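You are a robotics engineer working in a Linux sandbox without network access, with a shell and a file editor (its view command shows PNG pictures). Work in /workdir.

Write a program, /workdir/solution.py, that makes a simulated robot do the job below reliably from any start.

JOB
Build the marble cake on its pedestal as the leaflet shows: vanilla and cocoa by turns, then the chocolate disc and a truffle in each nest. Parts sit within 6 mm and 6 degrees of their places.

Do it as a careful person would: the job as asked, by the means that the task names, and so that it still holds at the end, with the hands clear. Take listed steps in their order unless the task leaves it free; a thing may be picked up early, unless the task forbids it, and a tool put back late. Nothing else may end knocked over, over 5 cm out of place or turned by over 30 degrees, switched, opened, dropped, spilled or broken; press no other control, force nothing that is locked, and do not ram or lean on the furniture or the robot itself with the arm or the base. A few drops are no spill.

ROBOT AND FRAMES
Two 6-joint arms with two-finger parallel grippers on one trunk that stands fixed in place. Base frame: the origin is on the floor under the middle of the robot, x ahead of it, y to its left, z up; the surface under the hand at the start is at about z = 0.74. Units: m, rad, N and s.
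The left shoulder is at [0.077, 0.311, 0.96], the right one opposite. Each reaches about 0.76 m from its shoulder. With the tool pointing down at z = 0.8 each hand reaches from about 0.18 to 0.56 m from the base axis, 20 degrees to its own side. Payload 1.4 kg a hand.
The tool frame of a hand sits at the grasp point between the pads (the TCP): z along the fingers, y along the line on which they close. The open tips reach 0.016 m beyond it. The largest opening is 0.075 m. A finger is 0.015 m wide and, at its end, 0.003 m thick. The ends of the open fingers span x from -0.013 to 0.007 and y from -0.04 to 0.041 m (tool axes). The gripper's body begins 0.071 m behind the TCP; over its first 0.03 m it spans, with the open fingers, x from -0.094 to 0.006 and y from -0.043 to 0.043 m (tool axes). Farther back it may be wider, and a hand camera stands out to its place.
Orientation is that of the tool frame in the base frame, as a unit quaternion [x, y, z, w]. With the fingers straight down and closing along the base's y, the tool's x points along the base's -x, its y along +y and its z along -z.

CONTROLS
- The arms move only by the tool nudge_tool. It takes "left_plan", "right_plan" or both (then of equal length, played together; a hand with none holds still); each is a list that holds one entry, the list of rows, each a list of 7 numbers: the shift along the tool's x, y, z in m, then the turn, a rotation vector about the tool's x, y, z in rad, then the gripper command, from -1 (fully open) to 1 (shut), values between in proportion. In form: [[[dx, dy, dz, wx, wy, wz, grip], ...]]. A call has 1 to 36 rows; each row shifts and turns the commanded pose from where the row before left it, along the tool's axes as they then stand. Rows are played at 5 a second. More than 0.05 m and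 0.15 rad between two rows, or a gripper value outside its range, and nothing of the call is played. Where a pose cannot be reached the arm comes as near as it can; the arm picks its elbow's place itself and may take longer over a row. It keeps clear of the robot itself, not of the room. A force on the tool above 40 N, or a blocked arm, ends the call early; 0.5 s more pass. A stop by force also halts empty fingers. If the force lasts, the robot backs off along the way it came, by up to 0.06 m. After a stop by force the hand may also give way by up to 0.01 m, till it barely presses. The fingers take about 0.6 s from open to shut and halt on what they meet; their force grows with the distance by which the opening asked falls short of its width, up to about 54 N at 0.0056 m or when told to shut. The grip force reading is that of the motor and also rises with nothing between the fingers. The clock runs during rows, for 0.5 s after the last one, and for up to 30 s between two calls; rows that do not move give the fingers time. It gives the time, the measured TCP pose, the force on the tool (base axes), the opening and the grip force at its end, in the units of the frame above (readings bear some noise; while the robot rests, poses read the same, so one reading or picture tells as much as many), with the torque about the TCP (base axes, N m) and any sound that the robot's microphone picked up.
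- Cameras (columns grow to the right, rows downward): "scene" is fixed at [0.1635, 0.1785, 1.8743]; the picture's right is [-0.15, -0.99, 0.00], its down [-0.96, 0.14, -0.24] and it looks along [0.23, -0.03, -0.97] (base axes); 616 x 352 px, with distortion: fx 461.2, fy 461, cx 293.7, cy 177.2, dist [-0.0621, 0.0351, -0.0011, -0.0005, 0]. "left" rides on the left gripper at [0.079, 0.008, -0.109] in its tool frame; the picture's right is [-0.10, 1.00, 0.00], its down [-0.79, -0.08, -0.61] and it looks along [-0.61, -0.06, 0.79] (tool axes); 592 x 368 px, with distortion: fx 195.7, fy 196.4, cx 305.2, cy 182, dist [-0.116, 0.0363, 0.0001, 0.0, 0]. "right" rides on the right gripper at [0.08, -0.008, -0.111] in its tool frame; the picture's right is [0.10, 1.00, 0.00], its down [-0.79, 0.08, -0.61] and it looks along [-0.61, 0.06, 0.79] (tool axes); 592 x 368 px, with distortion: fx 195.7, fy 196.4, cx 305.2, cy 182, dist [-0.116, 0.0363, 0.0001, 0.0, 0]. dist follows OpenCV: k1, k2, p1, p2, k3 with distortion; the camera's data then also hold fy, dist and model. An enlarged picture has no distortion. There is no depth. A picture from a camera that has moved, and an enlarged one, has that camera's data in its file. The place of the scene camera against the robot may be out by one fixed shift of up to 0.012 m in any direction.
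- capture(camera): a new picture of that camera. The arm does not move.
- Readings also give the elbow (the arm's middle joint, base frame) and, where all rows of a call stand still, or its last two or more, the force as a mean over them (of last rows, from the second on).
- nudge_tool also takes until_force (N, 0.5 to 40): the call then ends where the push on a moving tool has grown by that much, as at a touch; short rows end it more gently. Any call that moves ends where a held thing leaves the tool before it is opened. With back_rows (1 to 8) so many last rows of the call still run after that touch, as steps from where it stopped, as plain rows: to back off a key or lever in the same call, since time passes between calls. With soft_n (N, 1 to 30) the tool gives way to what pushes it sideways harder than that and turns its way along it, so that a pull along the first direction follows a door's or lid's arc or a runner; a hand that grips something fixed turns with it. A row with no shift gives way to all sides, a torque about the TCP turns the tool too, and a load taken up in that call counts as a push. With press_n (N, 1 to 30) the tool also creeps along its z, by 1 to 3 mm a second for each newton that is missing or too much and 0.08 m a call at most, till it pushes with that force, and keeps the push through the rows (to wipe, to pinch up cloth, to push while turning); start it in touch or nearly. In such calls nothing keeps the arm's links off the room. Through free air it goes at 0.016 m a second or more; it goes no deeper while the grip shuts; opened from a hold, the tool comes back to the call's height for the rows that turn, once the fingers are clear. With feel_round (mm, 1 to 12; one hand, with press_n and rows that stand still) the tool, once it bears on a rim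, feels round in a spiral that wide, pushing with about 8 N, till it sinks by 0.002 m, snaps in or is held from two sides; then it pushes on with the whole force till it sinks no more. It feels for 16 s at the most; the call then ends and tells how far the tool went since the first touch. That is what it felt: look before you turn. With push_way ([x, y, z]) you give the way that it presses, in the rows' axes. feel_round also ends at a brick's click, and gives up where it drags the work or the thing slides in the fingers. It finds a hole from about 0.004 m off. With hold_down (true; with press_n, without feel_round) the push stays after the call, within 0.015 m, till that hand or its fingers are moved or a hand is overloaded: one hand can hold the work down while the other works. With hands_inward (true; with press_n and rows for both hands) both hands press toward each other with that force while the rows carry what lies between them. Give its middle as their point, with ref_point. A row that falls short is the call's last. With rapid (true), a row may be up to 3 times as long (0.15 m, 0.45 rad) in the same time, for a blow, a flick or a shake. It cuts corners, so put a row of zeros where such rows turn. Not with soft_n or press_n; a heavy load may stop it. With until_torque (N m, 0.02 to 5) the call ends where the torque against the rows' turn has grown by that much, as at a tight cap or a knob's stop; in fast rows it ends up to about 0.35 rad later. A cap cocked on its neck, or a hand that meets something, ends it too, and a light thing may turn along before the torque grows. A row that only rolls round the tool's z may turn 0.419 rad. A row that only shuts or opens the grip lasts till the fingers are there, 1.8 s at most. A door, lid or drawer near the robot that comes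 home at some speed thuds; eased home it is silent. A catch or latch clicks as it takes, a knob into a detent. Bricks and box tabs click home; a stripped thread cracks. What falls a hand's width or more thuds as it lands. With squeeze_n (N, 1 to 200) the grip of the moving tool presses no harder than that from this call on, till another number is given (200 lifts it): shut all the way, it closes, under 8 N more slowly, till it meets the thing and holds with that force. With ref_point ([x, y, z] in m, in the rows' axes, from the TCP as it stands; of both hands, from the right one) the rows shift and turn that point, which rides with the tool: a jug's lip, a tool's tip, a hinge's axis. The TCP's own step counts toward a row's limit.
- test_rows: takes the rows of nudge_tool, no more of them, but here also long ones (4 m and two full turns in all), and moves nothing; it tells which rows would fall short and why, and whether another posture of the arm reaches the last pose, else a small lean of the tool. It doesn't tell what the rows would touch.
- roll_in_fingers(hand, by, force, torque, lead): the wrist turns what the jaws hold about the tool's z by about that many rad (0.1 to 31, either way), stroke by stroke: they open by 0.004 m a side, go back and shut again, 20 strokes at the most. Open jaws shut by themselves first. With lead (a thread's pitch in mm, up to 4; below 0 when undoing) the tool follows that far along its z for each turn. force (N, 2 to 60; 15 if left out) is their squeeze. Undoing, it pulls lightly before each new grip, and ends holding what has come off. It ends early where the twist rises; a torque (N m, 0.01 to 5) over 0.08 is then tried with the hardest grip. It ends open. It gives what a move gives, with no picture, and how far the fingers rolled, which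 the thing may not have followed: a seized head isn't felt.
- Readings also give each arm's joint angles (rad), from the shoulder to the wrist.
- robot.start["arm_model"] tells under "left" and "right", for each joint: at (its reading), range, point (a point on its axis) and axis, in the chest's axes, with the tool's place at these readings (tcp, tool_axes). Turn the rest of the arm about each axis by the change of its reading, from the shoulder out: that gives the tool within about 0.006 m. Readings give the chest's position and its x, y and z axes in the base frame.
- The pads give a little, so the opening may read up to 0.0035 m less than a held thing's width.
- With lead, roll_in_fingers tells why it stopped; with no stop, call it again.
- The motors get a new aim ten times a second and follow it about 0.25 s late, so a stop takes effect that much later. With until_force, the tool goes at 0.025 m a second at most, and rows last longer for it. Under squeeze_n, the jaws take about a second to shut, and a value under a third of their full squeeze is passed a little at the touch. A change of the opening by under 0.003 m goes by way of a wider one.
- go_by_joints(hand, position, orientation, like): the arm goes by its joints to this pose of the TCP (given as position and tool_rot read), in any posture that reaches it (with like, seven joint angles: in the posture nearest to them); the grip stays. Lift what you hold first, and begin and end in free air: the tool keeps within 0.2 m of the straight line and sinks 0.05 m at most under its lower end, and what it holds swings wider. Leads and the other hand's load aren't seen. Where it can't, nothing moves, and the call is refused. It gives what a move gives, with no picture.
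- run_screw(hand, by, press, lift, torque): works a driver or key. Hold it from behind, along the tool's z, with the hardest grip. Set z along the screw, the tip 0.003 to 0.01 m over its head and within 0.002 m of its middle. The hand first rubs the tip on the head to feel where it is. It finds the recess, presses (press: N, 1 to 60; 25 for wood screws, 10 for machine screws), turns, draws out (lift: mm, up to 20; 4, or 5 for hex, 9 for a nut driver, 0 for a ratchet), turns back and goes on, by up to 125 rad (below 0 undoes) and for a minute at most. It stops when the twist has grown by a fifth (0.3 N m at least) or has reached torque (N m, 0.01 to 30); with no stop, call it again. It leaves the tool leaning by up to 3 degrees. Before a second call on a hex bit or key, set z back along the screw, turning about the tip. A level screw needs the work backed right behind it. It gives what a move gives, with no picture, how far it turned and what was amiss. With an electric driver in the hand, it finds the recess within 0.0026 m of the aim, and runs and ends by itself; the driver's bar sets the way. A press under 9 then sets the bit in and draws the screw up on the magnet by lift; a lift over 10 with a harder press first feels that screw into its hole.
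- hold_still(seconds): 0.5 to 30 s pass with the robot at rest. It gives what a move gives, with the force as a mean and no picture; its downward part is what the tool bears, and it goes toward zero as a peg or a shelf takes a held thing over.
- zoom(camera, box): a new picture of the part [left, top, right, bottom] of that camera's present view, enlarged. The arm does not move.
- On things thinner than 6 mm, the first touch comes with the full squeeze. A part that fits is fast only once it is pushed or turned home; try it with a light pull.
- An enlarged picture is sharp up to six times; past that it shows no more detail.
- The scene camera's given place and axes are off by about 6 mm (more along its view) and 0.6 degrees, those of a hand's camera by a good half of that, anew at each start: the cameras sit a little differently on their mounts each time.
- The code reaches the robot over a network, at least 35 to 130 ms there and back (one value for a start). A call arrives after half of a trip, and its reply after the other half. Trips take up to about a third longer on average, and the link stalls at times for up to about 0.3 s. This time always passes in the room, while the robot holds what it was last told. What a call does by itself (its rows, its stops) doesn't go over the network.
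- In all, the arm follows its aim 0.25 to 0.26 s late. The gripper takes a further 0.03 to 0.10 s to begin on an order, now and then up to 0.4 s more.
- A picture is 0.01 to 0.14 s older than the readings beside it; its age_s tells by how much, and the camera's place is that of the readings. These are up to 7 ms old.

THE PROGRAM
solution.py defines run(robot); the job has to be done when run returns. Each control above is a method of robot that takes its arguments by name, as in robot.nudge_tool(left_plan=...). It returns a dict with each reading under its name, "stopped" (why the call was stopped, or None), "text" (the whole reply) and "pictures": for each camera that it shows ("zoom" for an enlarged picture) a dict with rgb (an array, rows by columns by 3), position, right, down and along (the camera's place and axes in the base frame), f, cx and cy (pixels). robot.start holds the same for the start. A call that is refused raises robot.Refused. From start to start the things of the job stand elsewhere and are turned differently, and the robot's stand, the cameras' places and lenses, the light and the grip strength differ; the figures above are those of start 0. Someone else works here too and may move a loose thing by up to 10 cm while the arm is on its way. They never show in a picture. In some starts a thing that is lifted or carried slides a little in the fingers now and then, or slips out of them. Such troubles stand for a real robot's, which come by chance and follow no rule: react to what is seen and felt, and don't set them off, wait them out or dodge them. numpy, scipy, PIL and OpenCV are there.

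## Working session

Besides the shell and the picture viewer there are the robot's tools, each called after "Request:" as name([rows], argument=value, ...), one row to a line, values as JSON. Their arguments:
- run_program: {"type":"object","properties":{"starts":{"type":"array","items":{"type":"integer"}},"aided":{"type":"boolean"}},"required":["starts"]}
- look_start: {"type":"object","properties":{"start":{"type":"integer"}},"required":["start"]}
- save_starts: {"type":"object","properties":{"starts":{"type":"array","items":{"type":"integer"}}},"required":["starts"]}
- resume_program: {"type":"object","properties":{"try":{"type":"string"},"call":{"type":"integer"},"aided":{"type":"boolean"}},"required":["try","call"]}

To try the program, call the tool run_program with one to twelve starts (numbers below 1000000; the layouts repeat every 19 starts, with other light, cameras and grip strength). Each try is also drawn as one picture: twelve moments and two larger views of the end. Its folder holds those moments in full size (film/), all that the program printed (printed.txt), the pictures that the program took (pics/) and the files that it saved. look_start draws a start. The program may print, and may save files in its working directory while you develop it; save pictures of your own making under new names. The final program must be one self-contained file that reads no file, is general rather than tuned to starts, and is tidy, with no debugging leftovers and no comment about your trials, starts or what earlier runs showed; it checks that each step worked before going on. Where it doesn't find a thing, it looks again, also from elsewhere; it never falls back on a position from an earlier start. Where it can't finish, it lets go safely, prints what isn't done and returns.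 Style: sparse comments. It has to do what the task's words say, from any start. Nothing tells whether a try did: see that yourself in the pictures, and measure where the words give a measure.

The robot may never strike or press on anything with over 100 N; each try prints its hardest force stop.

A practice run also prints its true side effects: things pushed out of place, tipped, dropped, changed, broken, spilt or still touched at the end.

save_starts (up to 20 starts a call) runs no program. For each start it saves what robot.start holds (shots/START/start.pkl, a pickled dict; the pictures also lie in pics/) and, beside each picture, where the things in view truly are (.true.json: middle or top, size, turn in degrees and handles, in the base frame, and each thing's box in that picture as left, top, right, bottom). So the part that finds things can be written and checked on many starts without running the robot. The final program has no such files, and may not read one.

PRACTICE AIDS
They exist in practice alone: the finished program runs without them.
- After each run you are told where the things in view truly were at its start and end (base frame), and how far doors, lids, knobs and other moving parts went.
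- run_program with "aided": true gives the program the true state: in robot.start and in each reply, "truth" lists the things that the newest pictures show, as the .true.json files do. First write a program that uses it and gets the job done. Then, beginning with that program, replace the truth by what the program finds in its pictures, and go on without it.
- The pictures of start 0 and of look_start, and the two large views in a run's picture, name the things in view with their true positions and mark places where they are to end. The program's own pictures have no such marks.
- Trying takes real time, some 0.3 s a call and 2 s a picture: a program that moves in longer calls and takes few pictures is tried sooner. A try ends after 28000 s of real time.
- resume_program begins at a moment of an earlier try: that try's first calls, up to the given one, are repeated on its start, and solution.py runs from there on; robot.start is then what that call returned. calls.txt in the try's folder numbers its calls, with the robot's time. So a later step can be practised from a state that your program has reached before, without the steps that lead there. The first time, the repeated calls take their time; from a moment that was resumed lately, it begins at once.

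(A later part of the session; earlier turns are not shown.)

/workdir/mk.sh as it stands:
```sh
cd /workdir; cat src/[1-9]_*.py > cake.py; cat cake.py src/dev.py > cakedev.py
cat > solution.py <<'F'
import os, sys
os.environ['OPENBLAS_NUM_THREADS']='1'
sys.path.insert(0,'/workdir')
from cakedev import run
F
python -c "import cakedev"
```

Request:
run_program(starts=[100,101,102,103,104,105,106,107,108,109,110,111])

```text
start 100: the program ran to its end; ended at 664 s after 488 calls; force stops 0; side effects: none; picture: runs/013_start100/film.png
truly, at the start (base frame, m): cake pedestal middle [0.311, 0.151, 0.76], turned 168.0 degrees; large vanilla ring middle [0.264, 0.516, 0.758], turned -88.0 degrees; small cocoa ring middle [0.259, -0.025, 0.758], turned -90.0 degrees; vanilla core middle [0.41, -0.125, 0.758], turned 139.0 degrees; large cocoa ring middle [0.27, 0.36, 0.758], turned -88.0 degrees; small vanilla ring middle [0.259, -0.145, 0.758], turned -90.0 degrees; cocoa core middle [0.424, -0.333, 0.754], turned -47.0 degrees; large vanilla ring middle [0.419, 0.522, 0.758], turned -88.0 degrees; small cocoa ring middle [0.379, -0.025, 0.758], turned -90.0 degrees; vanilla core middle [0.339, -0.336, 0.754], turned -173.0 degrees; marbled chocolate disc middle [0.426, 0.366, 0.761], turned -88.0 degrees; pink truffle middle [0.472, -0.003, 0.755], turned -90.0 degrees; pink truffle middle [0.492, -0.046, 0.755], turned 89.0 degrees; pink truffle middle [0.472, -0.113, 0.755], turned -90.0 degrees; pink truffle middle [0.472, -0.168, 0.755], turned -90.0 degrees; pink truffle middle [0.447, -0.23, 0.755], turned -150.0 degrees
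truly, at the end (base frame, m): cake pedestal middle [0.311, 0.151, 0.76], turned 168.0 degrees; large vanilla ring middle [0.31, 0.15, 0.794], turned -179.0 degrees; small cocoa ring middle [0.31, 0.151, 0.794], turned -61.0 degrees; vanilla core middle [0.311, 0.15, 0.794], turned -130.0 degrees; large cocoa ring middle [0.31, 0.15, 0.822], turned -178.0 degrees; small vanilla ring middle [0.31, 0.151, 0.822], turned -61.0 degrees; cocoa core middle [0.31, 0.15, 0.822], turned 69.0 degrees; large vanilla ring middle [0.31, 0.152, 0.85], turned -148.0 degrees; small cocoa ring middle [0.31, 0.152, 0.85], turned -78.0 degrees; vanilla core middle [0.309, 0.153, 0.85], turned -127.0 degrees; marbled chocolate disc middle [0.311, 0.152, 0.881], turned -16.0 degrees; pink truffle middle [0.324, 0.196, 0.881], turned -75.0 degrees; pink truffle middle [0.273, 0.177, 0.881], turned 44.0 degrees; pink truffle middle [0.356, 0.153, 0.881], turned -90.0 degrees; pink truffle middle [0.275, 0.125, 0.881], turned -92.0 degrees; pink truffle middle [0.327, 0.107, 0.881], turned -121.0 degrees

start 101: the program ran to its end; ended at 662 s after 479 calls; force stops 0; side effects: none; picture: runs/013_start101/film.png
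truly, at the start (base frame, m): cake pedestal middle [0.378, 0.156, 0.76], turned -92.0 degrees; large vanilla ring middle [0.255, 0.528, 0.758], turned -88.0 degrees; small cocoa ring middle [0.259, -0.025, 0.758], turned -90.0 degrees; vanilla core middle [0.306, -0.16, 0.758], turned -65.0 degrees; large cocoa ring middle [0.262, 0.372, 0.758], turned -88.0 degrees; small vanilla ring middle [0.428, -0.327, 0.754], turned 100.0 degrees; cocoa core middle [0.266, -0.302, 0.754], turned 18.0 degrees; large vanilla ring middle [0.411, 0.534, 0.758], turned -88.0 degrees; small cocoa ring middle [0.379, -0.025, 0.758], turned -90.0 degrees; vanilla core middle [0.377, -0.211, 0.758], turned -97.0 degrees; marbled chocolate disc middle [0.418, 0.378, 0.761], turned -88.0 degrees; pink truffle middle [0.463, -0.023, 0.755], turned -173.0 degrees; pink truffle middle [0.472, -0.058, 0.755], turned -90.0 degrees; pink truffle middle [0.472, -0.113, 0.755], turned -90.0 degrees; pink truffle middle [0.481, -0.163, 0.755], turned 56.0 degrees; pink truffle middle [0.472, -0.223, 0.755], turned -90.0 degrees
truly, at the end (base frame, m): cake pedestal middle [0.378, 0.156, 0.76], turned -92.0 degrees; large vanilla ring middle [0.377, 0.156, 0.794], turned -178.0 degrees; small cocoa ring middle [0.379, 0.156, 0.794], turned -60.0 degrees; vanilla core middle [0.378, 0.155, 0.794], turned -35.0 degrees; large cocoa ring middle [0.377, 0.155, 0.822], turned -178.0 degrees; small vanilla ring middle [0.377, 0.155, 0.822], turned -169.0 degrees; cocoa core middle [0.378, 0.156, 0.822], turned 49.0 degrees; large vanilla ring middle [0.377, 0.157, 0.85], turned -148.0 degrees; small cocoa ring middle [0.378, 0.157, 0.85], turned -88.0 degrees; vanilla core middle [0.378, 0.156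, 0.85], turned -53.0 degrees; marbled chocolate disc middle [0.378, 0.156, 0.881], turned -162.0 degrees; pink truffle middle [0.391, 0.2, 0.881], turned -98.0 degrees; pink truffle middle [0.341, 0.183, 0.881], turned -43.0 degrees; pink truffle middle [0.423, 0.156, 0.881], turned -46.0 degrees; pink truffle middle [0.34, 0.13, 0.881], turned 101.0 degrees; pink truffle middle [0.391, 0.113, 0.881], turned -28.0 degrees

start 102: the program ran to its end; ended at 737 s after 544 calls; force stops 0; side effects: none; picture: runs/013_start102/film.png
truly, at the start (base frame, m): cake pedestal middle [0.434, 0.155, 0.76], turned -90.0 degrees; large vanilla ring middle [0.329, 0.514, 0.758], turned -88.0 degrees; small cocoa ring middle [0.309, -0.025, 0.758], turned -90.0 degrees; vanilla core middle [0.41, -0.12, 0.758], turned -26.0 degrees; large cocoa ring middle [0.335, 0.358, 0.758], turned -88.0 degrees; small vanilla ring middle [0.314, -0.163, 0.758], turned 5.0 degrees; cocoa core middle [0.344, -0.352, 0.754], turned -109.0 degrees; large vanilla ring middle [0.485, 0.52, 0.758], turned -88.0 degrees; small cocoa ring middle [0.429, -0.025, 0.758], turned -90.0 degrees; vanilla core middle [0.523, -0.306, 0.754], turned -74.0 degrees; marbled chocolate disc middle [0.491, 0.365, 0.761], turned -88.0 degrees; pink truffle middle [0.522, -0.003, 0.755], turned -90.0 degrees; pink truffle middle [0.54, -0.071, 0.755], turned -162.0 degrees; pink truffle middle [0.522, -0.113, 0.755], turned -90.0 degrees; pink truffle middle [0.522, -0.168, 0.755], turned -90.0 degrees; pink truffle middle [0.509, -0.237, 0.755], turned 136.0 degrees
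truly, at the end (base frame, m): cake pedestal middle [0.434, 0.155, 0.76], turned -90.0 degrees; large vanilla ring middle [0.434, 0.155, 0.794], turned -150.0 degrees; small cocoa ring middle [0.434, 0.156, 0.794], turned -59.0 degrees; vanilla core middle [0.433, 0.155, 0.794], turned 34.0 degrees; large cocoa ring middle [0.435, 0.156, 0.822], turned -133.0 degrees; small vanilla ring middle [0.434, 0.155, 0.822], turned 36.0 degrees; cocoa core middle [0.433, 0.154, 0.822], turned -18.0 degrees; large vanilla ring middle [0.434, 0.153, 0.85], turned -130.0 degrees; small cocoa ring middle [0.434, 0.155, 0.85], turned -61.0 degrees; vanilla core middle [0.434, 0.155, 0.85], turned 16.0 degrees; marbled chocolate disc middle [0.434, 0.155, 0.881], turned -91.0 degrees; pink truffle middle [0.45, 0.199, 0.881], turned -43.0 degrees; pink truffle middle [0.397, 0.183, 0.881], turned -117.0 degrees; pink truffle middle [0.479, 0.154, 0.881], turned -32.0 degrees; pink truffle middle [0.396, 0.128, 0.881], turned -47.0 degrees; pink truffle middle [0.449, 0.111, 0.881], turned 120.0 degrees

start 103: the program ran to its end; ended at 734 s after 545 calls; force stops 0; side effects: none; picture: runs/013_start103/film.png
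truly, at the start (base frame, m): cake pedestal middle [0.361, 0.169, 0.76], turned -89.0 degrees; large vanilla ring middle [0.281, 0.536, 0.758], turned -93.0 degrees; small cocoa ring middle [0.259, -0.025, 0.758], turned -90.0 degrees; vanilla core middle [0.405, -0.135, 0.758], turned -86.0 degrees; large cocoa ring middle [0.273, 0.38, 0.758], turned -93.0 degrees; small vanilla ring middle [0.259, -0.145, 0.758], turned -90.0 degrees; cocoa core middle [0.255, -0.231, 0.758], turned -88.0 degrees; large vanilla ring middle [0.437, 0.528, 0.758], turned -93.0 degrees; small cocoa ring middle [0.379, -0.025, 0.758], turned -90.0 degrees; vanilla core middle [0.441, -0.307, 0.754], turned -39.0 degrees; marbled chocolate disc middle [0.429, 0.372, 0.761], turned -93.0 degrees; pink truffle middle [0.45, -0.009, 0.755], turned 17.0 degrees; pink truffle middle [0.472, -0.058, 0.755], turned -90.0 degrees; pink truffle middle [0.472, -0.113, 0.755], turned -90.0 degrees; pink truffle middle [0.472, -0.168, 0.755], turned -90.0 degrees; pink truffle middle [0.472, -0.223, 0.755], turned -90.0 degrees
truly, at the end (base frame, m): cake pedestal middle [0.361, 0.169, 0.76], turned -89.0 degrees; large vanilla ring middle [0.36, 0.169, 0.794], turned -170.0 degrees; small cocoa ring middle [0.361, 0.169, 0.794], turned -47.0 degrees; vanilla core middle [0.36, 0.168, 0.794], turned 5.0 degrees; large cocoa ring middle [0.361, 0.168, 0.822], turned -154.0 degrees; small vanilla ring middle [0.361, 0.168, 0.822], turned -28.0 degrees; large vanilla ring middle [0.36, 0.17, 0.85], turned -152.0 degrees; small cocoa ring middle [0.358, 0.17, 0.85], turned -76.0 degrees; vanilla core middle [0.359, 0.17, 0.85], turned 50.0 degrees; marbled chocolate disc middle [0.361,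 0.169, 0.881], turned -162.0 degrees; pink truffle middle [0.375, 0.213, 0.881], turned 33.0 degrees; pink truffle middle [0.323, 0.196, 0.881], turned -62.0 degrees; pink truffle middle [0.407, 0.169, 0.881], turned -108.0 degrees; pink truffle middle [0.323, 0.142, 0.881], turned -44.0 degrees; pink truffle middle [0.375, 0.125, 0.881], turned -29.0 degrees; large ring tray middle [0.355, 0.454, 0.745], turned -93.0 degrees

start 104: the program ran to its end; ended at 615 s after 456 calls; force stops 0; side effects: none; picture: runs/013_start104/film.png
truly, at the start (base frame, m): cake pedestal middle [0.378, 0.223, 0.76], turned -93.0 degrees; large vanilla ring middle [0.256, 0.578, 0.758], turned -87.0 degrees; small cocoa ring middle [0.259, 0.025, 0.758], turned -90.0 degrees; vanilla core middle [0.376, -0.078, 0.758], turned -90.0 degrees; large cocoa ring middle [0.265, 0.422, 0.758], turned -87.0 degrees; small vanilla ring middle [0.273, -0.129, 0.758], turned 146.0 degrees; cocoa core middle [0.385, -0.156, 0.758], turned 54.0 degrees; large vanilla ring middle [0.412, 0.587, 0.758], turned -87.0 degrees; small cocoa ring middle [0.379, 0.025, 0.758], turned -90.0 degrees; vanilla core middle [0.453, -0.25, 0.754], turned 63.0 degrees; marbled chocolate disc middle [0.421, 0.431, 0.761], turned -87.0 degrees; pink truffle middle [0.472, 0.047, 0.755], turned -90.0 degrees; pink truffle middle [0.472, -0.008, 0.755], turned -90.0 degrees; pink truffle middle [0.472, -0.063, 0.755], turned -90.0 degrees; pink truffle middle [0.472, -0.118, 0.755], turned -90.0 degrees; pink truffle middle [0.472, -0.173, 0.755], turned -90.0 degrees
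truly, at the end (base frame, m): cake pedestal middle [0.378, 0.223, 0.76], turned -93.0 degrees; large vanilla ring middle [0.377, 0.222, 0.794], turned 170.0 degrees; small cocoa ring middle [0.377, 0.223, 0.794], turned -44.0 degrees; vanilla core middle [0.378, 0.223, 0.794], turned -61.0 degrees; large cocoa ring middle [0.377, 0.223, 0.822], turned -161.0 degrees; small vanilla ring middle [0.376, 0.223, 0.822], turned -151.0 degrees; cocoa core middle [0.375, 0.222, 0.822], turned 125.0 degrees; large vanilla ring middle [0.378, 0.224, 0.85], turned -133.0 degrees; small cocoa ring middle [0.378, 0.223, 0.85], turned -58.0 degrees; vanilla core middle [0.378, 0.224, 0.85], turned 152.0 degrees; marbled chocolate disc middle [0.377, 0.223, 0.881], turned -90.0 degrees; pink truffle middle [0.392, 0.267, 0.881], turned -76.0 degrees; pink truffle middle [0.341, 0.251, 0.881], turned -75.0 degrees; pink truffle middle [0.424, 0.224, 0.881], turned -45.0 degrees; pink truffle middle [0.34, 0.197, 0.881], turned -59.0 degrees; pink truffle middle [0.392, 0.179, 0.881], turned -48.0 degrees

start 105: the program ran to its end; ended at 688 s after 484 calls; force stops 0; side effects: none; picture: runs/013_start105/film.png
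truly, at the start (base frame, m): cake pedestal middle [0.466, 0.217, 0.76], turned -95.0 degrees; large vanilla ring middle [0.388, 0.561, 0.758], turned -90.0 degrees; small cocoa ring middle [0.359, 0.025, 0.758], turned -90.0 degrees; vanilla core middle [0.354, -0.176, 0.758], turned 7.0 degrees; large cocoa ring middle [0.388, 0.405, 0.758], turned -90.0 degrees; small vanilla ring middle [0.359, -0.095, 0.758], turned -90.0 degrees; cocoa core middle [0.469, -0.251, 0.754], turned -168.0 degrees; large vanilla ring middle [0.544, 0.561, 0.758], turned -90.0 degrees; small cocoa ring middle [0.461, 0.04, 0.758], turned -176.0 degrees; vanilla core middle [0.467, -0.146, 0.758], turned 3.0 degrees; marbled chocolate disc middle [0.544, 0.405, 0.761], turned -90.0 degrees; pink truffle middle [0.572, 0.047, 0.755], turned -90.0 degrees; pink truffle middle [0.568, -0.019, 0.755], turned -2.0 degrees; pink truffle middle [0.572, -0.063, 0.755], turned -90.0 degrees; pink truffle middle [0.572, -0.118, 0.755], turned -90.0 degrees; pink truffle middle [0.569, -0.197, 0.755], turned -7.0 degrees
truly, at the end (base frame, m): cake pedestal middle [0.466, 0.217, 0.76], turned -95.0 degrees; large vanilla ring middle [0.466, 0.218, 0.794], turned -135.0 degrees; small cocoa ring middle [0.467, 0.217, 0.794], turned -61.0 degrees; vanilla core middle [0.467, 0.217, 0.794], turned 38.0 degrees; large cocoa ring middle [0.465, 0.217, 0.822], turned -136.0 degrees; small vanilla ring middle [0.465, 0.216, 0.822], turned -72.0 degrees; cocoa core middle [0.465, 0.217, 0.822], turned -92.0 degrees; large vanilla ring middle [0.466, 0.218, 0.85], turned -149.0 degrees; small cocoa ring middle [0.467, 0.217, 0.85], turned -145.0 degrees; vanilla core middle [0.467, 0.217,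 0.85], turned 62.0 degrees; marbled chocolate disc middle [0.465, 0.217, 0.881], turned -90.0 degrees; pink truffle middle [0.478, 0.261, 0.881], turned -74.0 degrees; pink truffle middle [0.429, 0.245, 0.881], turned 12.0 degrees; pink truffle middle [0.511, 0.218, 0.881], turned -15.0 degrees; pink truffle middle [0.428, 0.19, 0.881], turned -78.0 degrees; pink truffle middle [0.481, 0.174, 0.881], turned 21.0 degrees

start 106: the program ran to its end; ended at 719 s after 523 calls; force stops 0; side effects: none; picture: runs/013_start106/film.png
truly, at the start (base frame, m): cake pedestal middle [0.418, 0.262, 0.76], turned -96.0 degrees; large vanilla ring middle [0.311, 0.621, 0.758], turned -85.0 degrees; small cocoa ring middle [0.309, 0.075, 0.758], turned -90.0 degrees; vanilla core middle [0.463, -0.076, 0.758], turned 114.0 degrees; large cocoa ring middle [0.324, 0.466, 0.758], turned -85.0 degrees; small vanilla ring middle [0.347, -0.25, 0.754], turned 80.0 degrees; cocoa core middle [0.489, -0.202, 0.754], turned 124.0 degrees; large vanilla ring middle [0.467, 0.634, 0.758], turned -85.0 degrees; small cocoa ring middle [0.429, 0.075, 0.758], turned -90.0 degrees; vanilla core middle [0.336, -0.026, 0.758], turned 57.0 degrees; marbled chocolate disc middle [0.479, 0.479, 0.761], turned -85.0 degrees; pink truffle middle [0.522, 0.097, 0.755], turned -90.0 degrees; pink truffle middle [0.522, 0.042, 0.755], turned -90.0 degrees; pink truffle middle [0.522, -0.013, 0.755], turned -90.0 degrees; pink truffle middle [0.522, -0.068, 0.755], turned -90.0 degrees; pink truffle middle [0.522, -0.123, 0.755], turned -90.0 degrees
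truly, at the end (base frame, m): cake pedestal middle [0.418, 0.262, 0.76], turned -96.0 degrees; large vanilla ring middle [0.418, 0.262, 0.794], turned 169.0 degrees; small cocoa ring middle [0.419, 0.261, 0.794], turned -59.0 degrees; vanilla core middle [0.418, 0.262, 0.85], turned 175.0 degrees; large cocoa ring middle [0.418, 0.26, 0.822], turned -144.0 degrees; small vanilla ring middle [0.418, 0.261, 0.822], turned 170.0 degrees; cocoa core middle [0.418, 0.262, 0.822], turned -173.0 degrees; large vanilla ring middle [0.418, 0.262, 0.85], turned -100.0 degrees; small cocoa ring middle [0.419, 0.262, 0.85], turned -60.0 degrees; vanilla core middle [0.418, 0.262, 0.794], turned 103.0 degrees; marbled chocolate disc middle [0.417, 0.261, 0.881], turned -88.0 degrees; pink truffle middle [0.43, 0.305, 0.881], turned -75.0 degrees; pink truffle middle [0.379, 0.286, 0.881], turned -75.0 degrees; pink truffle middle [0.463, 0.262, 0.881], turned -46.0 degrees; pink truffle middle [0.381, 0.234, 0.881], turned -63.0 degrees; pink truffle middle [0.433, 0.219, 0.881], turned -45.0 degrees

start 107: the program ran to its end; ended at 671 s after 496 calls; force stops 0; side effects: none; picture: runs/013_start107/film.png
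truly, at the start (base frame, m): cake pedestal middle [0.434, 0.255, 0.76], turned -90.0 degrees; large vanilla ring middle [0.326, 0.608, 0.758], turned -90.0 degrees; small cocoa ring middle [0.309, 0.075, 0.758], turned -90.0 degrees; vanilla core middle [0.497, -0.205, 0.754], turned 26.0 degrees; large cocoa ring middle [0.326, 0.452, 0.758], turned -90.0 degrees; small vanilla ring middle [0.309, -0.045, 0.758], turned -90.0 degrees; cocoa core middle [0.419, -0.066, 0.758], turned -64.0 degrees; large vanilla ring middle [0.482, 0.608, 0.758], turned -90.0 degrees; small cocoa ring middle [0.424, 0.046, 0.758], turned 64.0 degrees; vanilla core middle [0.398, -0.198, 0.754], turned 0.0 degrees; marbled chocolate disc middle [0.482, 0.452, 0.761], turned -90.0 degrees; pink truffle middle [0.522, 0.097, 0.755], turned -90.0 degrees; pink truffle middle [0.522, 0.042, 0.755], turned -90.0 degrees; pink truffle middle [0.522, -0.013, 0.755], turned -90.0 degrees; pink truffle middle [0.522, -0.068, 0.755], turned -90.0 degrees; pink truffle middle [0.526, -0.145, 0.755], turned -160.0 degrees
truly, at the end (base frame, m): cake pedestal middle [0.434, 0.255, 0.76], turned -90.0 degrees; large vanilla ring middle [0.434, 0.255, 0.794], turned 179.0 degrees; small cocoa ring middle [0.434, 0.254, 0.794], turned -47.0 degrees; vanilla core middle [0.433, 0.256, 0.85], turned 117.0 degrees; large cocoa ring middle [0.434, 0.255, 0.822], turned -137.0 degrees; small vanilla ring middle [0.434, 0.256, 0.822], turned -15.0 degrees; cocoa core middle [0.433, 0.255, 0.822], turned -35.0 degrees; large vanilla ring middle [0.433, 0.255, 0.85], turned -121.0 degrees; small cocoa ring middle [0.434, 0.256, 0.85], turned 94.0 degrees; vanilla core middle [0.435, 0.255, 0.794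], turned 76.0 degrees; marbled chocolate disc middle [0.434, 0.256, 0.881], turned -90.0 degrees; pink truffle middle [0.448, 0.299, 0.881], turned -75.0 degrees; pink truffle middle [0.397, 0.283, 0.881], turned -60.0 degrees; pink truffle middle [0.479, 0.256, 0.881], turned -30.0 degrees; pink truffle middle [0.397, 0.228, 0.881], turned -61.0 degrees; pink truffle middle [0.448, 0.212, 0.881], turned -117.0 degrees

start 108: the program ran to its end; ended at 611 s after 447 calls; force stops 0; side effects: none; picture: runs/013_start108/film.png
truly, at the start (base frame, m): cake pedestal middle [0.419, 0.273, 0.76], turned -92.0 degrees; large vanilla ring middle [0.325, 0.628, 0.758], turned -94.0 degrees; small cocoa ring middle [0.309, 0.075, 0.758], turned -90.0 degrees; vanilla core middle [0.454, -0.037, 0.758], turned -104.0 degrees; large cocoa ring middle [0.313, 0.473, 0.758], turned -94.0 degrees; small vanilla ring middle [0.309, -0.045, 0.758], turned -90.0 degrees; cocoa core middle [0.401, -0.118, 0.758], turned -75.0 degrees; large vanilla ring middle [0.48, 0.616, 0.758], turned -94.0 degrees; small cocoa ring middle [0.429, 0.075, 0.758], turned -90.0 degrees; vanilla core middle [0.455, -0.274, 0.754], turned -58.0 degrees; marbled chocolate disc middle [0.468, 0.461, 0.761], turned -94.0 degrees; pink truffle middle [0.513, 0.081, 0.755], turned 170.0 degrees; pink truffle middle [0.509, 0.03, 0.755], turned -111.0 degrees; pink truffle middle [0.527, -0.022, 0.755], turned 8.0 degrees; pink truffle middle [0.51, -0.07, 0.755], turned -164.0 degrees; pink truffle middle [0.518, -0.138, 0.755], turned 145.0 degrees
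truly, at the end (base frame, m): cake pedestal middle [0.419, 0.273, 0.76], turned -92.0 degrees; large vanilla ring middle [0.419, 0.272, 0.794], turned 176.0 degrees; small cocoa ring middle [0.418, 0.271, 0.794], turned -44.0 degrees; vanilla core middle [0.419, 0.272, 0.794], turned -74.0 degrees; large cocoa ring middle [0.419, 0.273, 0.822], turned -169.0 degrees; small vanilla ring middle [0.418, 0.273, 0.822], turned -46.0 degrees; cocoa core middle [0.419, 0.272, 0.822], turned -29.0 degrees; large vanilla ring middle [0.418, 0.273, 0.85], turned -153.0 degrees; small cocoa ring middle [0.417, 0.272, 0.85], turned -59.0 degrees; vanilla core middle [0.418, 0.273, 0.85], turned 31.0 degrees; marbled chocolate disc middle [0.418, 0.273, 0.881], turned -90.0 degrees; pink truffle middle [0.432, 0.316, 0.881], turned -175.0 degrees; pink truffle middle [0.38, 0.3, 0.881], turned -97.0 degrees; pink truffle middle [0.464, 0.273, 0.881], turned 84.0 degrees; pink truffle middle [0.38, 0.246, 0.881], turned -132.0 degrees; pink truffle middle [0.433, 0.229, 0.881], turned 146.0 degrees

start 109: the program ran to its end; ended at 612 s after 459 calls; force stops 0; side effects: none; picture: runs/013_start109/film.png
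truly, at the start (base frame, m): cake pedestal middle [0.384, 0.205, 0.76], turned -90.0 degrees; large vanilla ring middle [0.265, 0.57, 0.758], turned -89.0 degrees; small cocoa ring middle [0.259, 0.025, 0.758], turned -90.0 degrees; vanilla core middle [0.24, -0.254, 0.754], turned -1.0 degrees; large cocoa ring middle [0.267, 0.414, 0.758], turned -89.0 degrees; small vanilla ring middle [0.259, -0.095, 0.758], turned -90.0 degrees; cocoa core middle [0.363, -0.131, 0.758], turned -65.0 degrees; large vanilla ring middle [0.421, 0.572, 0.758], turned -89.0 degrees; small cocoa ring middle [0.379, 0.025, 0.758], turned -90.0 degrees; vanilla core middle [0.334, -0.253, 0.754], turned -43.0 degrees; marbled chocolate disc middle [0.423, 0.416, 0.761], turned -89.0 degrees; pink truffle middle [0.472, 0.047, 0.755], turned -90.0 degrees; pink truffle middle [0.495, 0.0, 0.755], turned -117.0 degrees; pink truffle middle [0.472, -0.063, 0.755], turned -90.0 degrees; pink truffle middle [0.477, -0.156, 0.755], turned -7.0 degrees; pink truffle middle [0.461, -0.237, 0.751], turned -178.0 degrees
truly, at the end (base frame, m): cake pedestal middle [0.384, 0.205, 0.76], turned -90.0 degrees; large vanilla ring middle [0.384, 0.204, 0.794], turned -165.0 degrees; small cocoa ring middle [0.384, 0.205, 0.794], turned -47.0 degrees; vanilla core middle [0.385, 0.205, 0.794], turned 120.0 degrees; large cocoa ring middle [0.383, 0.205, 0.822], turned -164.0 degrees; small vanilla ring middle [0.384, 0.205, 0.822], turned -47.0 degrees; cocoa core middle [0.382, 0.206, 0.822], turned -24.0 degrees; large vanilla ring middle [0.383, 0.205, 0.85], turned -151.0 degrees; small cocoa ring middle [0.385, 0.205, 0.85], turned -61.0 degrees; vanilla core middle [0.384, 0.204,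 0.85], turned 16.0 degrees; marbled chocolate disc middle [0.383, 0.205, 0.881], turned -162.0 degrees; pink truffle middle [0.398, 0.249, 0.881], turned -105.0 degrees; pink truffle middle [0.346, 0.232, 0.881], turned -70.0 degrees; pink truffle middle [0.43, 0.205, 0.881], turned -44.0 degrees; pink truffle middle [0.346, 0.178, 0.881], turned 24.0 degrees; pink truffle middle [0.397, 0.161, 0.881], turned 166.0 degrees

start 110: the program ran to its end; ended at 724 s after 526 calls; force stops 0; side effects: none; picture: runs/013_start110/film.png
truly, at the start (base frame, m): cake pedestal middle [0.484, 0.205, 0.76], turned -90.0 degrees; large vanilla ring middle [0.385, 0.566, 0.758], turned -90.0 degrees; small cocoa ring middle [0.359, 0.025, 0.758], turned -90.0 degrees; vanilla core middle [0.314, 0.183, 0.754], turned -23.0 degrees; large cocoa ring middle [0.384, 0.41, 0.758], turned -90.0 degrees; small vanilla ring middle [0.454, -0.284, 0.754], turned -98.0 degrees; cocoa core middle [0.51, -0.079, 0.758], turned -136.0 degrees; large vanilla ring middle [0.541, 0.565, 0.758], turned -90.0 degrees; small cocoa ring middle [0.479, 0.025, 0.758], turned -90.0 degrees; vanilla core middle [0.367, -0.184, 0.758], turned -135.0 degrees; marbled chocolate disc middle [0.54, 0.409, 0.761], turned -90.0 degrees; pink truffle middle [0.572, 0.047, 0.755], turned -90.0 degrees; pink truffle middle [0.572, -0.008, 0.755], turned -90.0 degrees; pink truffle middle [0.585, -0.051, 0.755], turned -99.0 degrees; pink truffle middle [0.58, -0.127, 0.755], turned 134.0 degrees; pink truffle middle [0.572, -0.173, 0.755], turned -90.0 degrees
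truly, at the end (base frame, m): cake pedestal middle [0.484, 0.205, 0.76], turned -90.0 degrees; large vanilla ring middle [0.483, 0.203, 0.794], turned -136.0 degrees; small cocoa ring middle [0.484, 0.205, 0.794], turned -48.0 degrees; vanilla core middle [0.484, 0.205, 0.794], turned -9.0 degrees; large cocoa ring middle [0.484, 0.205, 0.822], turned -120.0 degrees; small vanilla ring middle [0.483, 0.204, 0.822], turned -26.0 degrees; large vanilla ring middle [0.483, 0.206, 0.85], turned -107.0 degrees; small cocoa ring middle [0.484, 0.205, 0.85], turned -50.0 degrees; vanilla core middle [0.484, 0.205, 0.85], turned -73.0 degrees; marbled chocolate disc middle [0.485, 0.205, 0.881], turned -91.0 degrees; pink truffle middle [0.5, 0.247, 0.881], turned -74.0 degrees; pink truffle middle [0.448, 0.232, 0.881], turned -76.0 degrees; pink truffle middle [0.531, 0.204, 0.881], turned -9.0 degrees; pink truffle middle [0.447, 0.178, 0.881], turned 151.0 degrees; pink truffle middle [0.499, 0.16, 0.881], turned -61.0 degrees; large ring tray middle [0.463, 0.488, 0.745], turned -90.0 degrees

start 111: the program ran to its end; ended at 821 s after 558 calls; force stops 0; side effects: none; picture: runs/013_start111/film.png
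truly, at the start (base frame, m): cake pedestal middle [0.434, 0.205, 0.76], turned -90.0 degrees; large vanilla ring middle [0.326, 0.558, 0.758], turned -90.0 degrees; small cocoa ring middle [0.309, 0.025, 0.758], turned -90.0 degrees; vanilla core middle [0.465, -0.292, 0.754], turned 144.0 degrees; large cocoa ring middle [0.326, 0.402, 0.758], turned -90.0 degrees; small vanilla ring middle [0.309, -0.095, 0.758], turned -90.0 degrees; cocoa core middle [0.458, -0.186, 0.758], turned 46.0 degrees; large vanilla ring middle [0.482, 0.558, 0.758], turned -90.0 degrees; small cocoa ring middle [0.429, 0.025, 0.758], turned -90.0 degrees; vanilla core middle [0.372, -0.324, 0.754], turned -84.0 degrees; marbled chocolate disc middle [0.482, 0.402, 0.761], turned -90.0 degrees; pink truffle middle [0.515, 0.039, 0.755], turned -31.0 degrees; pink truffle middle [0.522, -0.008, 0.755], turned -90.0 degrees; pink truffle middle [0.522, -0.063, 0.755], turned -90.0 degrees; pink truffle middle [0.522, -0.118, 0.755], turned -90.0 degrees; pink truffle middle [0.522, -0.173, 0.755], turned -90.0 degrees
truly, at the end (base frame, m): cake pedestal middle [0.434, 0.205, 0.76], turned -90.0 degrees; large vanilla ring middle [0.434, 0.205, 0.794], turned -152.0 degrees; small cocoa ring middle [0.434, 0.206, 0.794], turned -46.0 degrees; vanilla core middle [0.433, 0.207, 0.85], turned -142.0 degrees; large cocoa ring middle [0.434, 0.205, 0.822], turned -105.0 degrees; small vanilla ring middle [0.434, 0.204, 0.822], turned -59.0 degrees; cocoa core middle [0.435, 0.204, 0.822], turned 103.0 degrees; large vanilla ring middle [0.433, 0.205, 0.85], turned -133.0 degrees; small cocoa ring middle [0.434, 0.206, 0.85], turned -61.0 degrees; vanilla core middle [0.435, 0.205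, 0.794], turned 8.0 degrees; marbled chocolate disc middle [0.434, 0.205, 0.881], turned -89.0 degrees; pink truffle middle [0.447, 0.249, 0.881], turned -31.0 degrees; pink truffle middle [0.396, 0.232, 0.881], turned -31.0 degrees; pink truffle middle [0.479, 0.207, 0.881], turned -44.0 degrees; pink truffle middle [0.397, 0.178, 0.881], turned -60.0 degrees; pink truffle middle [0.45, 0.162, 0.881], turned -44.0 degrees
```

```bash
cd /workdir/runs; cat 013*/printed.txt; sed -n 20,50p 013_start111/calls.txt | cut -c1-220; ls 013_start111/pics | head; grep -il "stopp\|left the tool\|thud" 013*/calls.txt
```

```text
20 25.4 s nudge_tool
21 25.5 s zoom
22 29.2 s nudge_tool
23 29.4 s zoom
24 32.0 s nudge_tool
25 32.1 s zoom
26 34.9 s nudge_tool
27 37.8 s nudge_tool
28 37.9 s zoom
29 39.9 s nudge_tool
30 40.1 s zoom
31 42.0 s nudge_tool
32 44.3 s nudge_tool
33 46.0 s nudge_tool
34 46.1 s zoom
35 50.7 s nudge_tool
36 50.9 s zoom
37 52.6 s nudge_tool
38 52.8 s zoom
39 53.9 s nudge_tool
40 54.0 s zoom
41 55.6 s nudge_tool
42 57.4 s nudge_tool
43 57.6 s zoom
44 62.0 s nudge_tool
45 62.1 s zoom
46 64.9 s nudge_tool
47 65.0 s zoom
48 66.7 s nudge_tool
49 67.8 s nudge_tool
50 69.9 s nudge_tool
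000_left.json
000_left.png
000_right.json
000_right.png
000_scene.json
000_scene.png
003_zoom.json
003_zoom.png
005_zoom.json
005_zoom.png
```

```bash
cd /workdir && cat > my/sheet.py <<'E'
import sys,glob,cv2,numpy as np
def sheet(run,out,lo=0,hi=9999,cols=14):
    fs=[f for f in sorted(glob.glob(f'/workdir/runs/{run}/pics/*_zoom.png')) if lo<=int(f.split('/')[-1].split('_')[0])<=hi]
    w=1820//cols; h=w*218//350; S=np.zeros((-(-len(fs)//cols)*h,cols*w,3),np.uint8)
    for i,f in enumerate(fs):
        im=cv2.resize(cv2.imread(f),(w,h),interpolation=cv2.INTER_AREA); im=(255*(im/255)**.7).astype(np.uint8)
        cv2.putText(im,f.split('/')[-1].split('_')[0],(2,12),0,.42,(255,0,0),1); S[i//cols*h:][:h,i%cols*w:][:,:w]=im
    cv2.imwrite(f'/workdir/my/{out}.png',S); print(len(fs))
sheet(sys.argv[1],sys.argv[2],*map(int,sys.argv[3:]))
E
python my/sheet.py 013_start111 s111; python my/sheet.py 013_start103 s103; for d in runs/013*; do echo $d $(ls $d/pics/*zoom.png | wc -l) $(grep -c go_by $d/calls.txt); done
```

```text
186
177
runs/013_start100 164 2
runs/013_start101 168 2
runs/013_start102 180 2
runs/013_start103 177 3
runs/013_start104 153 2
runs/013_start105 166 2
runs/013_start106 173 2
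runs/013_start107 166 2
runs/013_start108 151 3
runs/013_start109 156 2
runs/013_start110 176 2
runs/013_start111 186 4
```

View /workdir/my/s111.png

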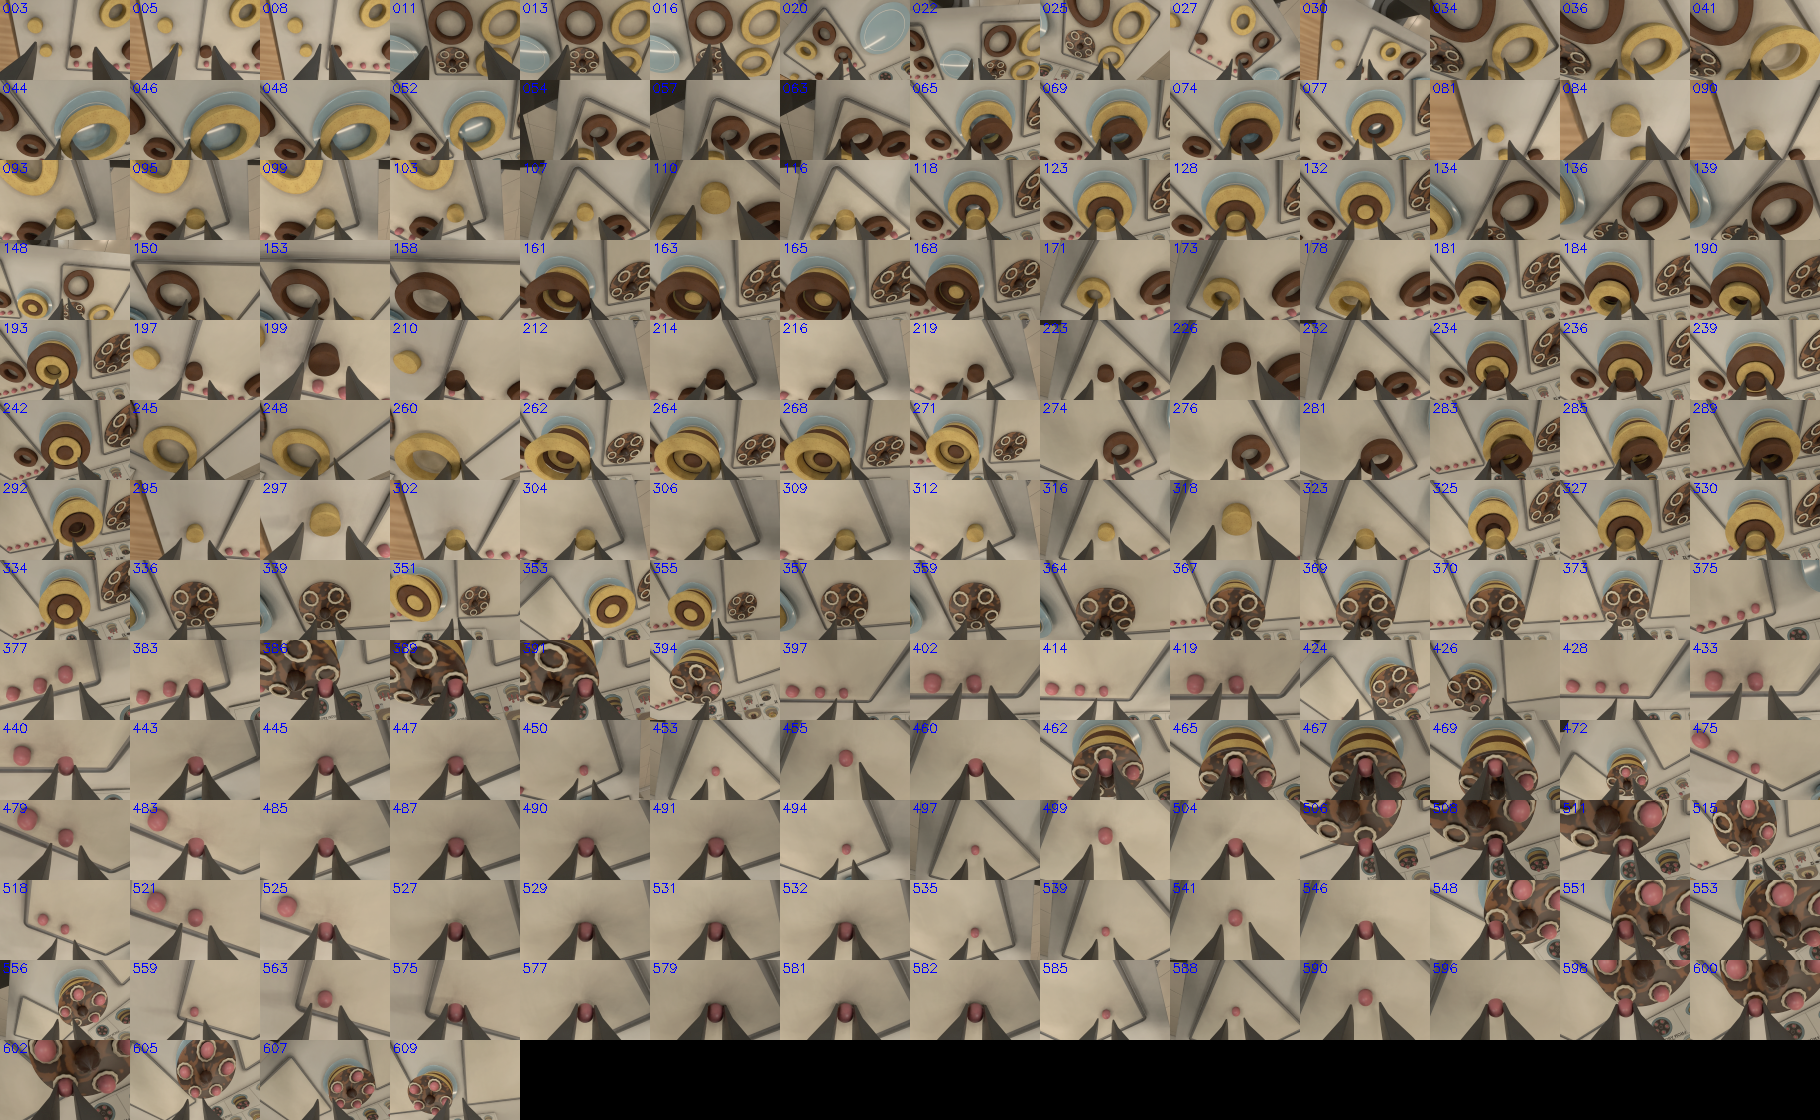

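View /workdir/my/s103.png

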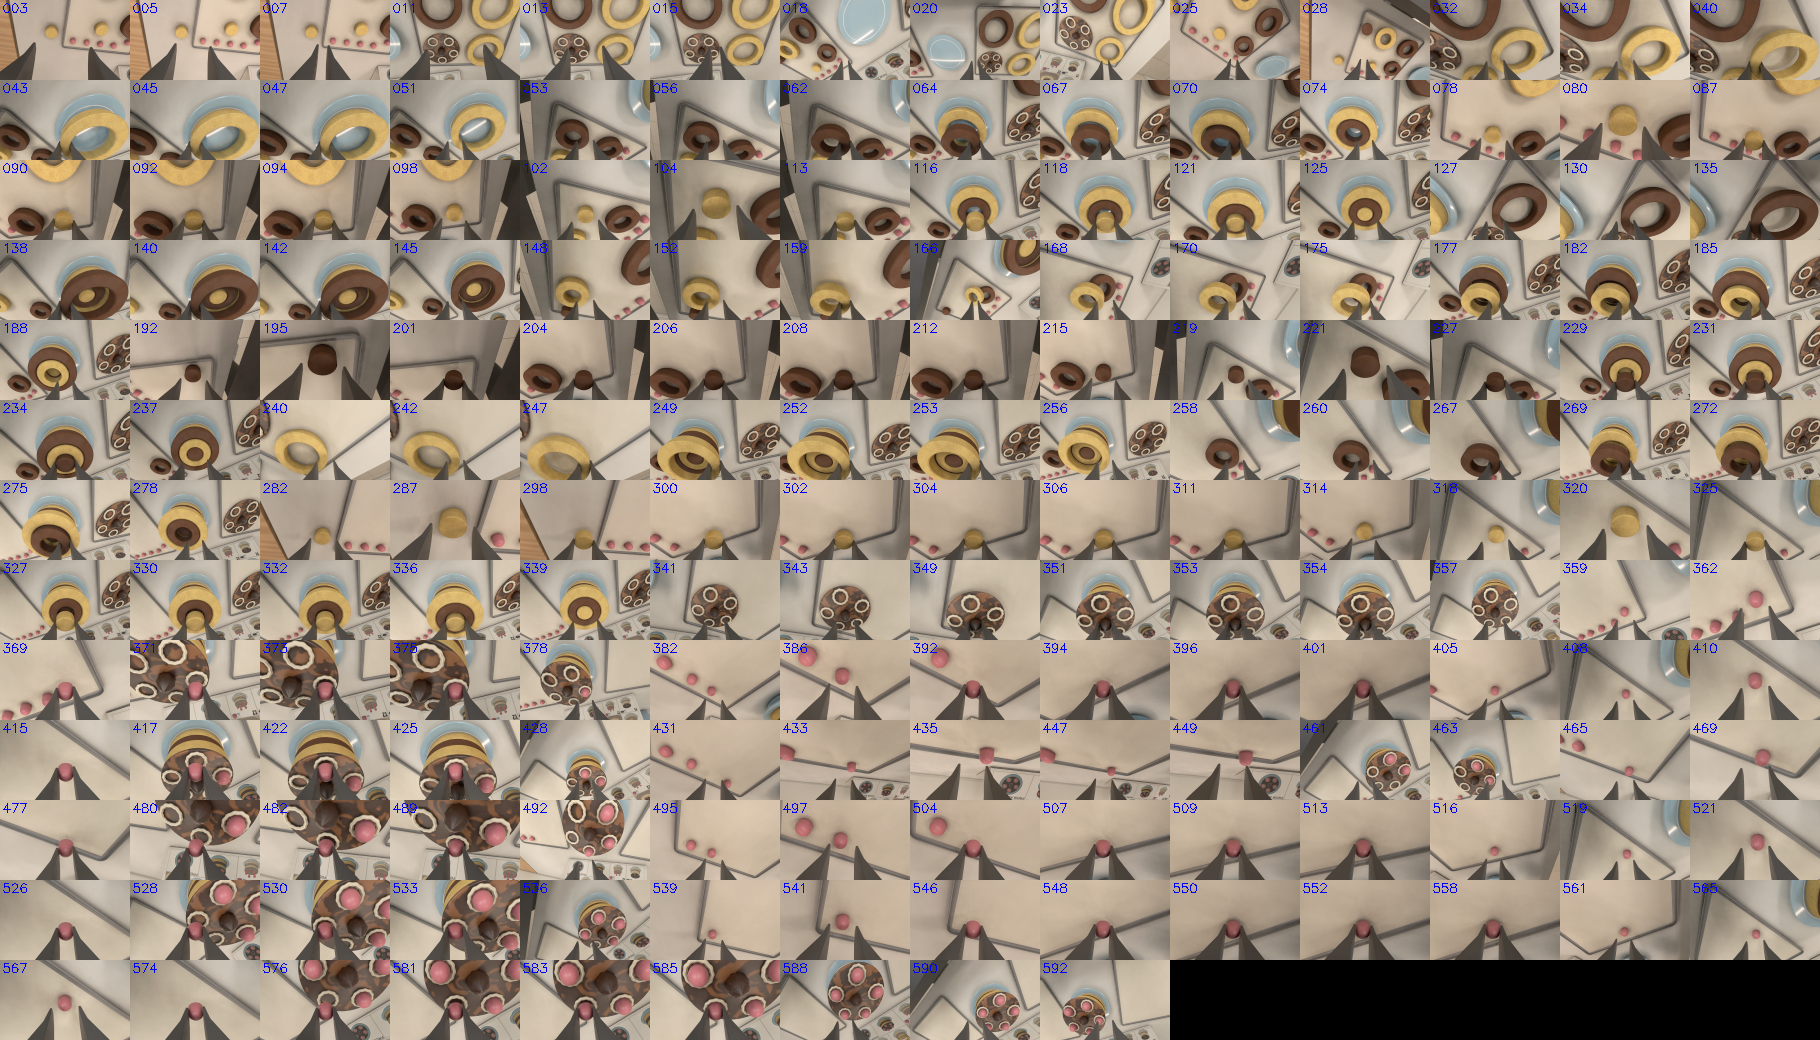

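```bash
cd /workdir && cp -r src my/src_013 && sh mk.sh && cat solution.py && rm -rf runs/00[2-8]_*/pics runs/00[2-8]_*/look; du -sh runs
```

```text
import os, sys
os.environ['OPENBLAS_NUM_THREADS']='1'
sys.path.insert(0,'/workdir')
from cakedev import run
15G	runs
```

Request:
run_program(starts=[111,103,108], aided=true)

```text
start 111: the program ran to its end; ended at 807 s after 591 calls; force stops 0; side effects: none; picture: runs/014_start111/film.png
truly, at the start (base frame, m): cake pedestal middle [0.434, 0.205, 0.76], turned -90.0 degrees; large vanilla ring middle [0.326, 0.558, 0.758], turned -90.0 degrees; small cocoa ring middle [0.309, 0.025, 0.758], turned -90.0 degrees; vanilla core middle [0.465, -0.292, 0.754], turned 144.0 degrees; large cocoa ring middle [0.326, 0.402, 0.758], turned -90.0 degrees; small vanilla ring middle [0.309, -0.095, 0.758], turned -90.0 degrees; cocoa core middle [0.458, -0.186, 0.758], turned 46.0 degrees; large vanilla ring middle [0.482, 0.558, 0.758], turned -90.0 degrees; small cocoa ring middle [0.429, 0.025, 0.758], turned -90.0 degrees; vanilla core middle [0.372, -0.324, 0.754], turned -84.0 degrees; marbled chocolate disc middle [0.482, 0.402, 0.761], turned -90.0 degrees; pink truffle middle [0.515, 0.039, 0.755], turned -31.0 degrees; pink truffle middle [0.522, -0.008, 0.755], turned -90.0 degrees; pink truffle middle [0.522, -0.063, 0.755], turned -90.0 degrees; pink truffle middle [0.522, -0.118, 0.755], turned -90.0 degrees; pink truffle middle [0.522, -0.173, 0.755], turned -90.0 degrees
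truly, at the end (base frame, m): cake pedestal middle [0.434, 0.205, 0.76], turned -90.0 degrees; large vanilla ring middle [0.434, 0.204, 0.794], turned -152.0 degrees; small cocoa ring middle [0.434, 0.205, 0.794], turned -60.0 degrees; vanilla core middle [0.433, 0.207, 0.85], turned -141.0 degrees; large cocoa ring middle [0.433, 0.206, 0.822], turned -106.0 degrees; small vanilla ring middle [0.434, 0.205, 0.822], turned -60.0 degrees; cocoa core middle [0.433, 0.205, 0.822], turned 107.0 degrees; large vanilla ring middle [0.434, 0.206, 0.85], turned -137.0 degrees; small cocoa ring middle [0.434, 0.207, 0.85], turned -72.0 degrees; vanilla core middle [0.435, 0.205, 0.794], turned 10.0 degrees; marbled chocolate disc middle [0.434, 0.205, 0.881], turned -90.0 degrees; pink truffle middle [0.448, 0.249, 0.881], turned -32.0 degrees; pink truffle middle [0.397, 0.232, 0.881], turned -29.0 degrees; pink truffle middle [0.329, 0.002, 0.755], turned -78.0 degrees; pink truffle middle [0.522, -0.118, 0.755], turned -90.0 degrees; pink truffle middle [0.522, -0.173, 0.755], turned -90.0 degrees
Stopped, as the fingers did not get round the truffle (pink). Not in place: truffle (pink), truffle (pink), truffle (pink).

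start 103: the program ran to its end; ended at 733 s after 556 calls; force stops 0; side effects: none; picture: runs/014_start103/film.png
truly, at the start (base frame, m): cake pedestal middle [0.361, 0.169, 0.76], turned -89.0 degrees; large vanilla ring middle [0.281, 0.536, 0.758], turned -93.0 degrees; small cocoa ring middle [0.259, -0.025, 0.758], turned -90.0 degrees; vanilla core middle [0.405, -0.135, 0.758], turned -86.0 degrees; large cocoa ring middle [0.273, 0.38, 0.758], turned -93.0 degrees; small vanilla ring middle [0.259, -0.145, 0.758], turned -90.0 degrees; cocoa core middle [0.255, -0.231, 0.758], turned -88.0 degrees; large vanilla ring middle [0.437, 0.528, 0.758], turned -93.0 degrees; small cocoa ring middle [0.379, -0.025, 0.758], turned -90.0 degrees; vanilla core middle [0.441, -0.307, 0.754], turned -39.0 degrees; marbled chocolate disc middle [0.429, 0.372, 0.761], turned -93.0 degrees; pink truffle middle [0.45, -0.009, 0.755], turned 17.0 degrees; pink truffle middle [0.472, -0.058, 0.755], turned -90.0 degrees; pink truffle middle [0.472, -0.113, 0.755], turned -90.0 degrees; pink truffle middle [0.472, -0.168, 0.755], turned -90.0 degrees; pink truffle middle [0.472, -0.223, 0.755], turned -90.0 degrees
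truly, at the end (base frame, m): cake pedestal middle [0.361, 0.169, 0.76], turned -89.0 degrees; large vanilla ring middle [0.361, 0.169, 0.794], turned -174.0 degrees; small cocoa ring middle [0.361, 0.169, 0.794], turned 48.0 degrees; vanilla core middle [0.361, 0.168, 0.794], turned 5.0 degrees; large cocoa ring middle [0.36, 0.169, 0.822], turned 176.0 degrees; small vanilla ring middle [0.359, 0.17, 0.822], turned -44.0 degrees; large vanilla ring middle [0.361, 0.169, 0.85], turned -151.0 degrees; small cocoa ring middle [0.361, 0.168, 0.85], turned -75.0 degrees; vanilla core middle [0.36, 0.167, 0.85], turned 36.0 degrees; marbled chocolate disc middle [0.36, 0.169, 0.881], turned -91.0 degrees; pink truffle middle [0.374, 0.212, 0.881], turned 17.0 degrees; pink truffle middle [0.323, 0.196, 0.881], turned -62.0 degrees; pink truffle middle [0.406, 0.169, 0.881], turned -30.0 degrees; pink truffle middle [0.321, 0.143, 0.881], turned -45.0 degrees; pink truffle middle [0.374, 0.126, 0.881], turned -28.0 degrees; large ring tray middle [0.355, 0.454, 0.745], turned -93.0 degrees

start 108: the program ran to its end; ended at 642 s after 496 calls; force stops 0; side effects: none; picture: runs/014_start108/film.png
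truly, at the start (base frame, m): cake pedestal middle [0.419, 0.273, 0.76], turned -92.0 degrees; large vanilla ring middle [0.325, 0.628, 0.758], turned -94.0 degrees; small cocoa ring middle [0.309, 0.075, 0.758], turned -90.0 degrees; vanilla core middle [0.454, -0.037, 0.758], turned -104.0 degrees; large cocoa ring middle [0.313, 0.473, 0.758], turned -94.0 degrees; small vanilla ring middle [0.309, -0.045, 0.758], turned -90.0 degrees; cocoa core middle [0.401, -0.118, 0.758], turned -75.0 degrees; large vanilla ring middle [0.48, 0.616, 0.758], turned -94.0 degrees; small cocoa ring middle [0.429, 0.075, 0.758], turned -90.0 degrees; vanilla core middle [0.455, -0.274, 0.754], turned -58.0 degrees; marbled chocolate disc middle [0.468, 0.461, 0.761], turned -94.0 degrees; pink truffle middle [0.513, 0.081, 0.755], turned 170.0 degrees; pink truffle middle [0.509, 0.03, 0.755], turned -111.0 degrees; pink truffle middle [0.527, -0.022, 0.755], turned 8.0 degrees; pink truffle middle [0.51, -0.07, 0.755], turned -164.0 degrees; pink truffle middle [0.518, -0.138, 0.755], turned 145.0 degrees
truly, at the end (base frame, m): cake pedestal middle [0.419, 0.273, 0.76], turned -92.0 degrees; large vanilla ring middle [0.417, 0.273, 0.794], turned 178.0 degrees; small cocoa ring middle [0.419, 0.273, 0.794], turned -43.0 degrees; vanilla core middle [0.42, 0.273, 0.794], turned -73.0 degrees; large cocoa ring middle [0.419, 0.272, 0.822], turned -133.0 degrees; small vanilla ring middle [0.418, 0.273, 0.822], turned -30.0 degrees; cocoa core middle [0.418, 0.273, 0.822], turned -28.0 degrees; large vanilla ring middle [0.419, 0.272, 0.85], turned -153.0 degrees; small cocoa ring middle [0.419, 0.271, 0.85], turned -62.0 degrees; vanilla core middle [0.42, 0.271, 0.85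], turned 33.0 degrees; marbled chocolate disc middle [0.419, 0.273, 0.881], turned -90.0 degrees; pink truffle middle [0.432, 0.317, 0.881], turned -176.0 degrees; pink truffle middle [0.381, 0.301, 0.881], turned -98.0 degrees; pink truffle middle [0.466, 0.274, 0.881], turned 82.0 degrees; pink truffle middle [0.381, 0.246, 0.881], turned -134.0 degrees; pink truffle middle [0.435, 0.231, 0.881], turned 131.0 degrees
```

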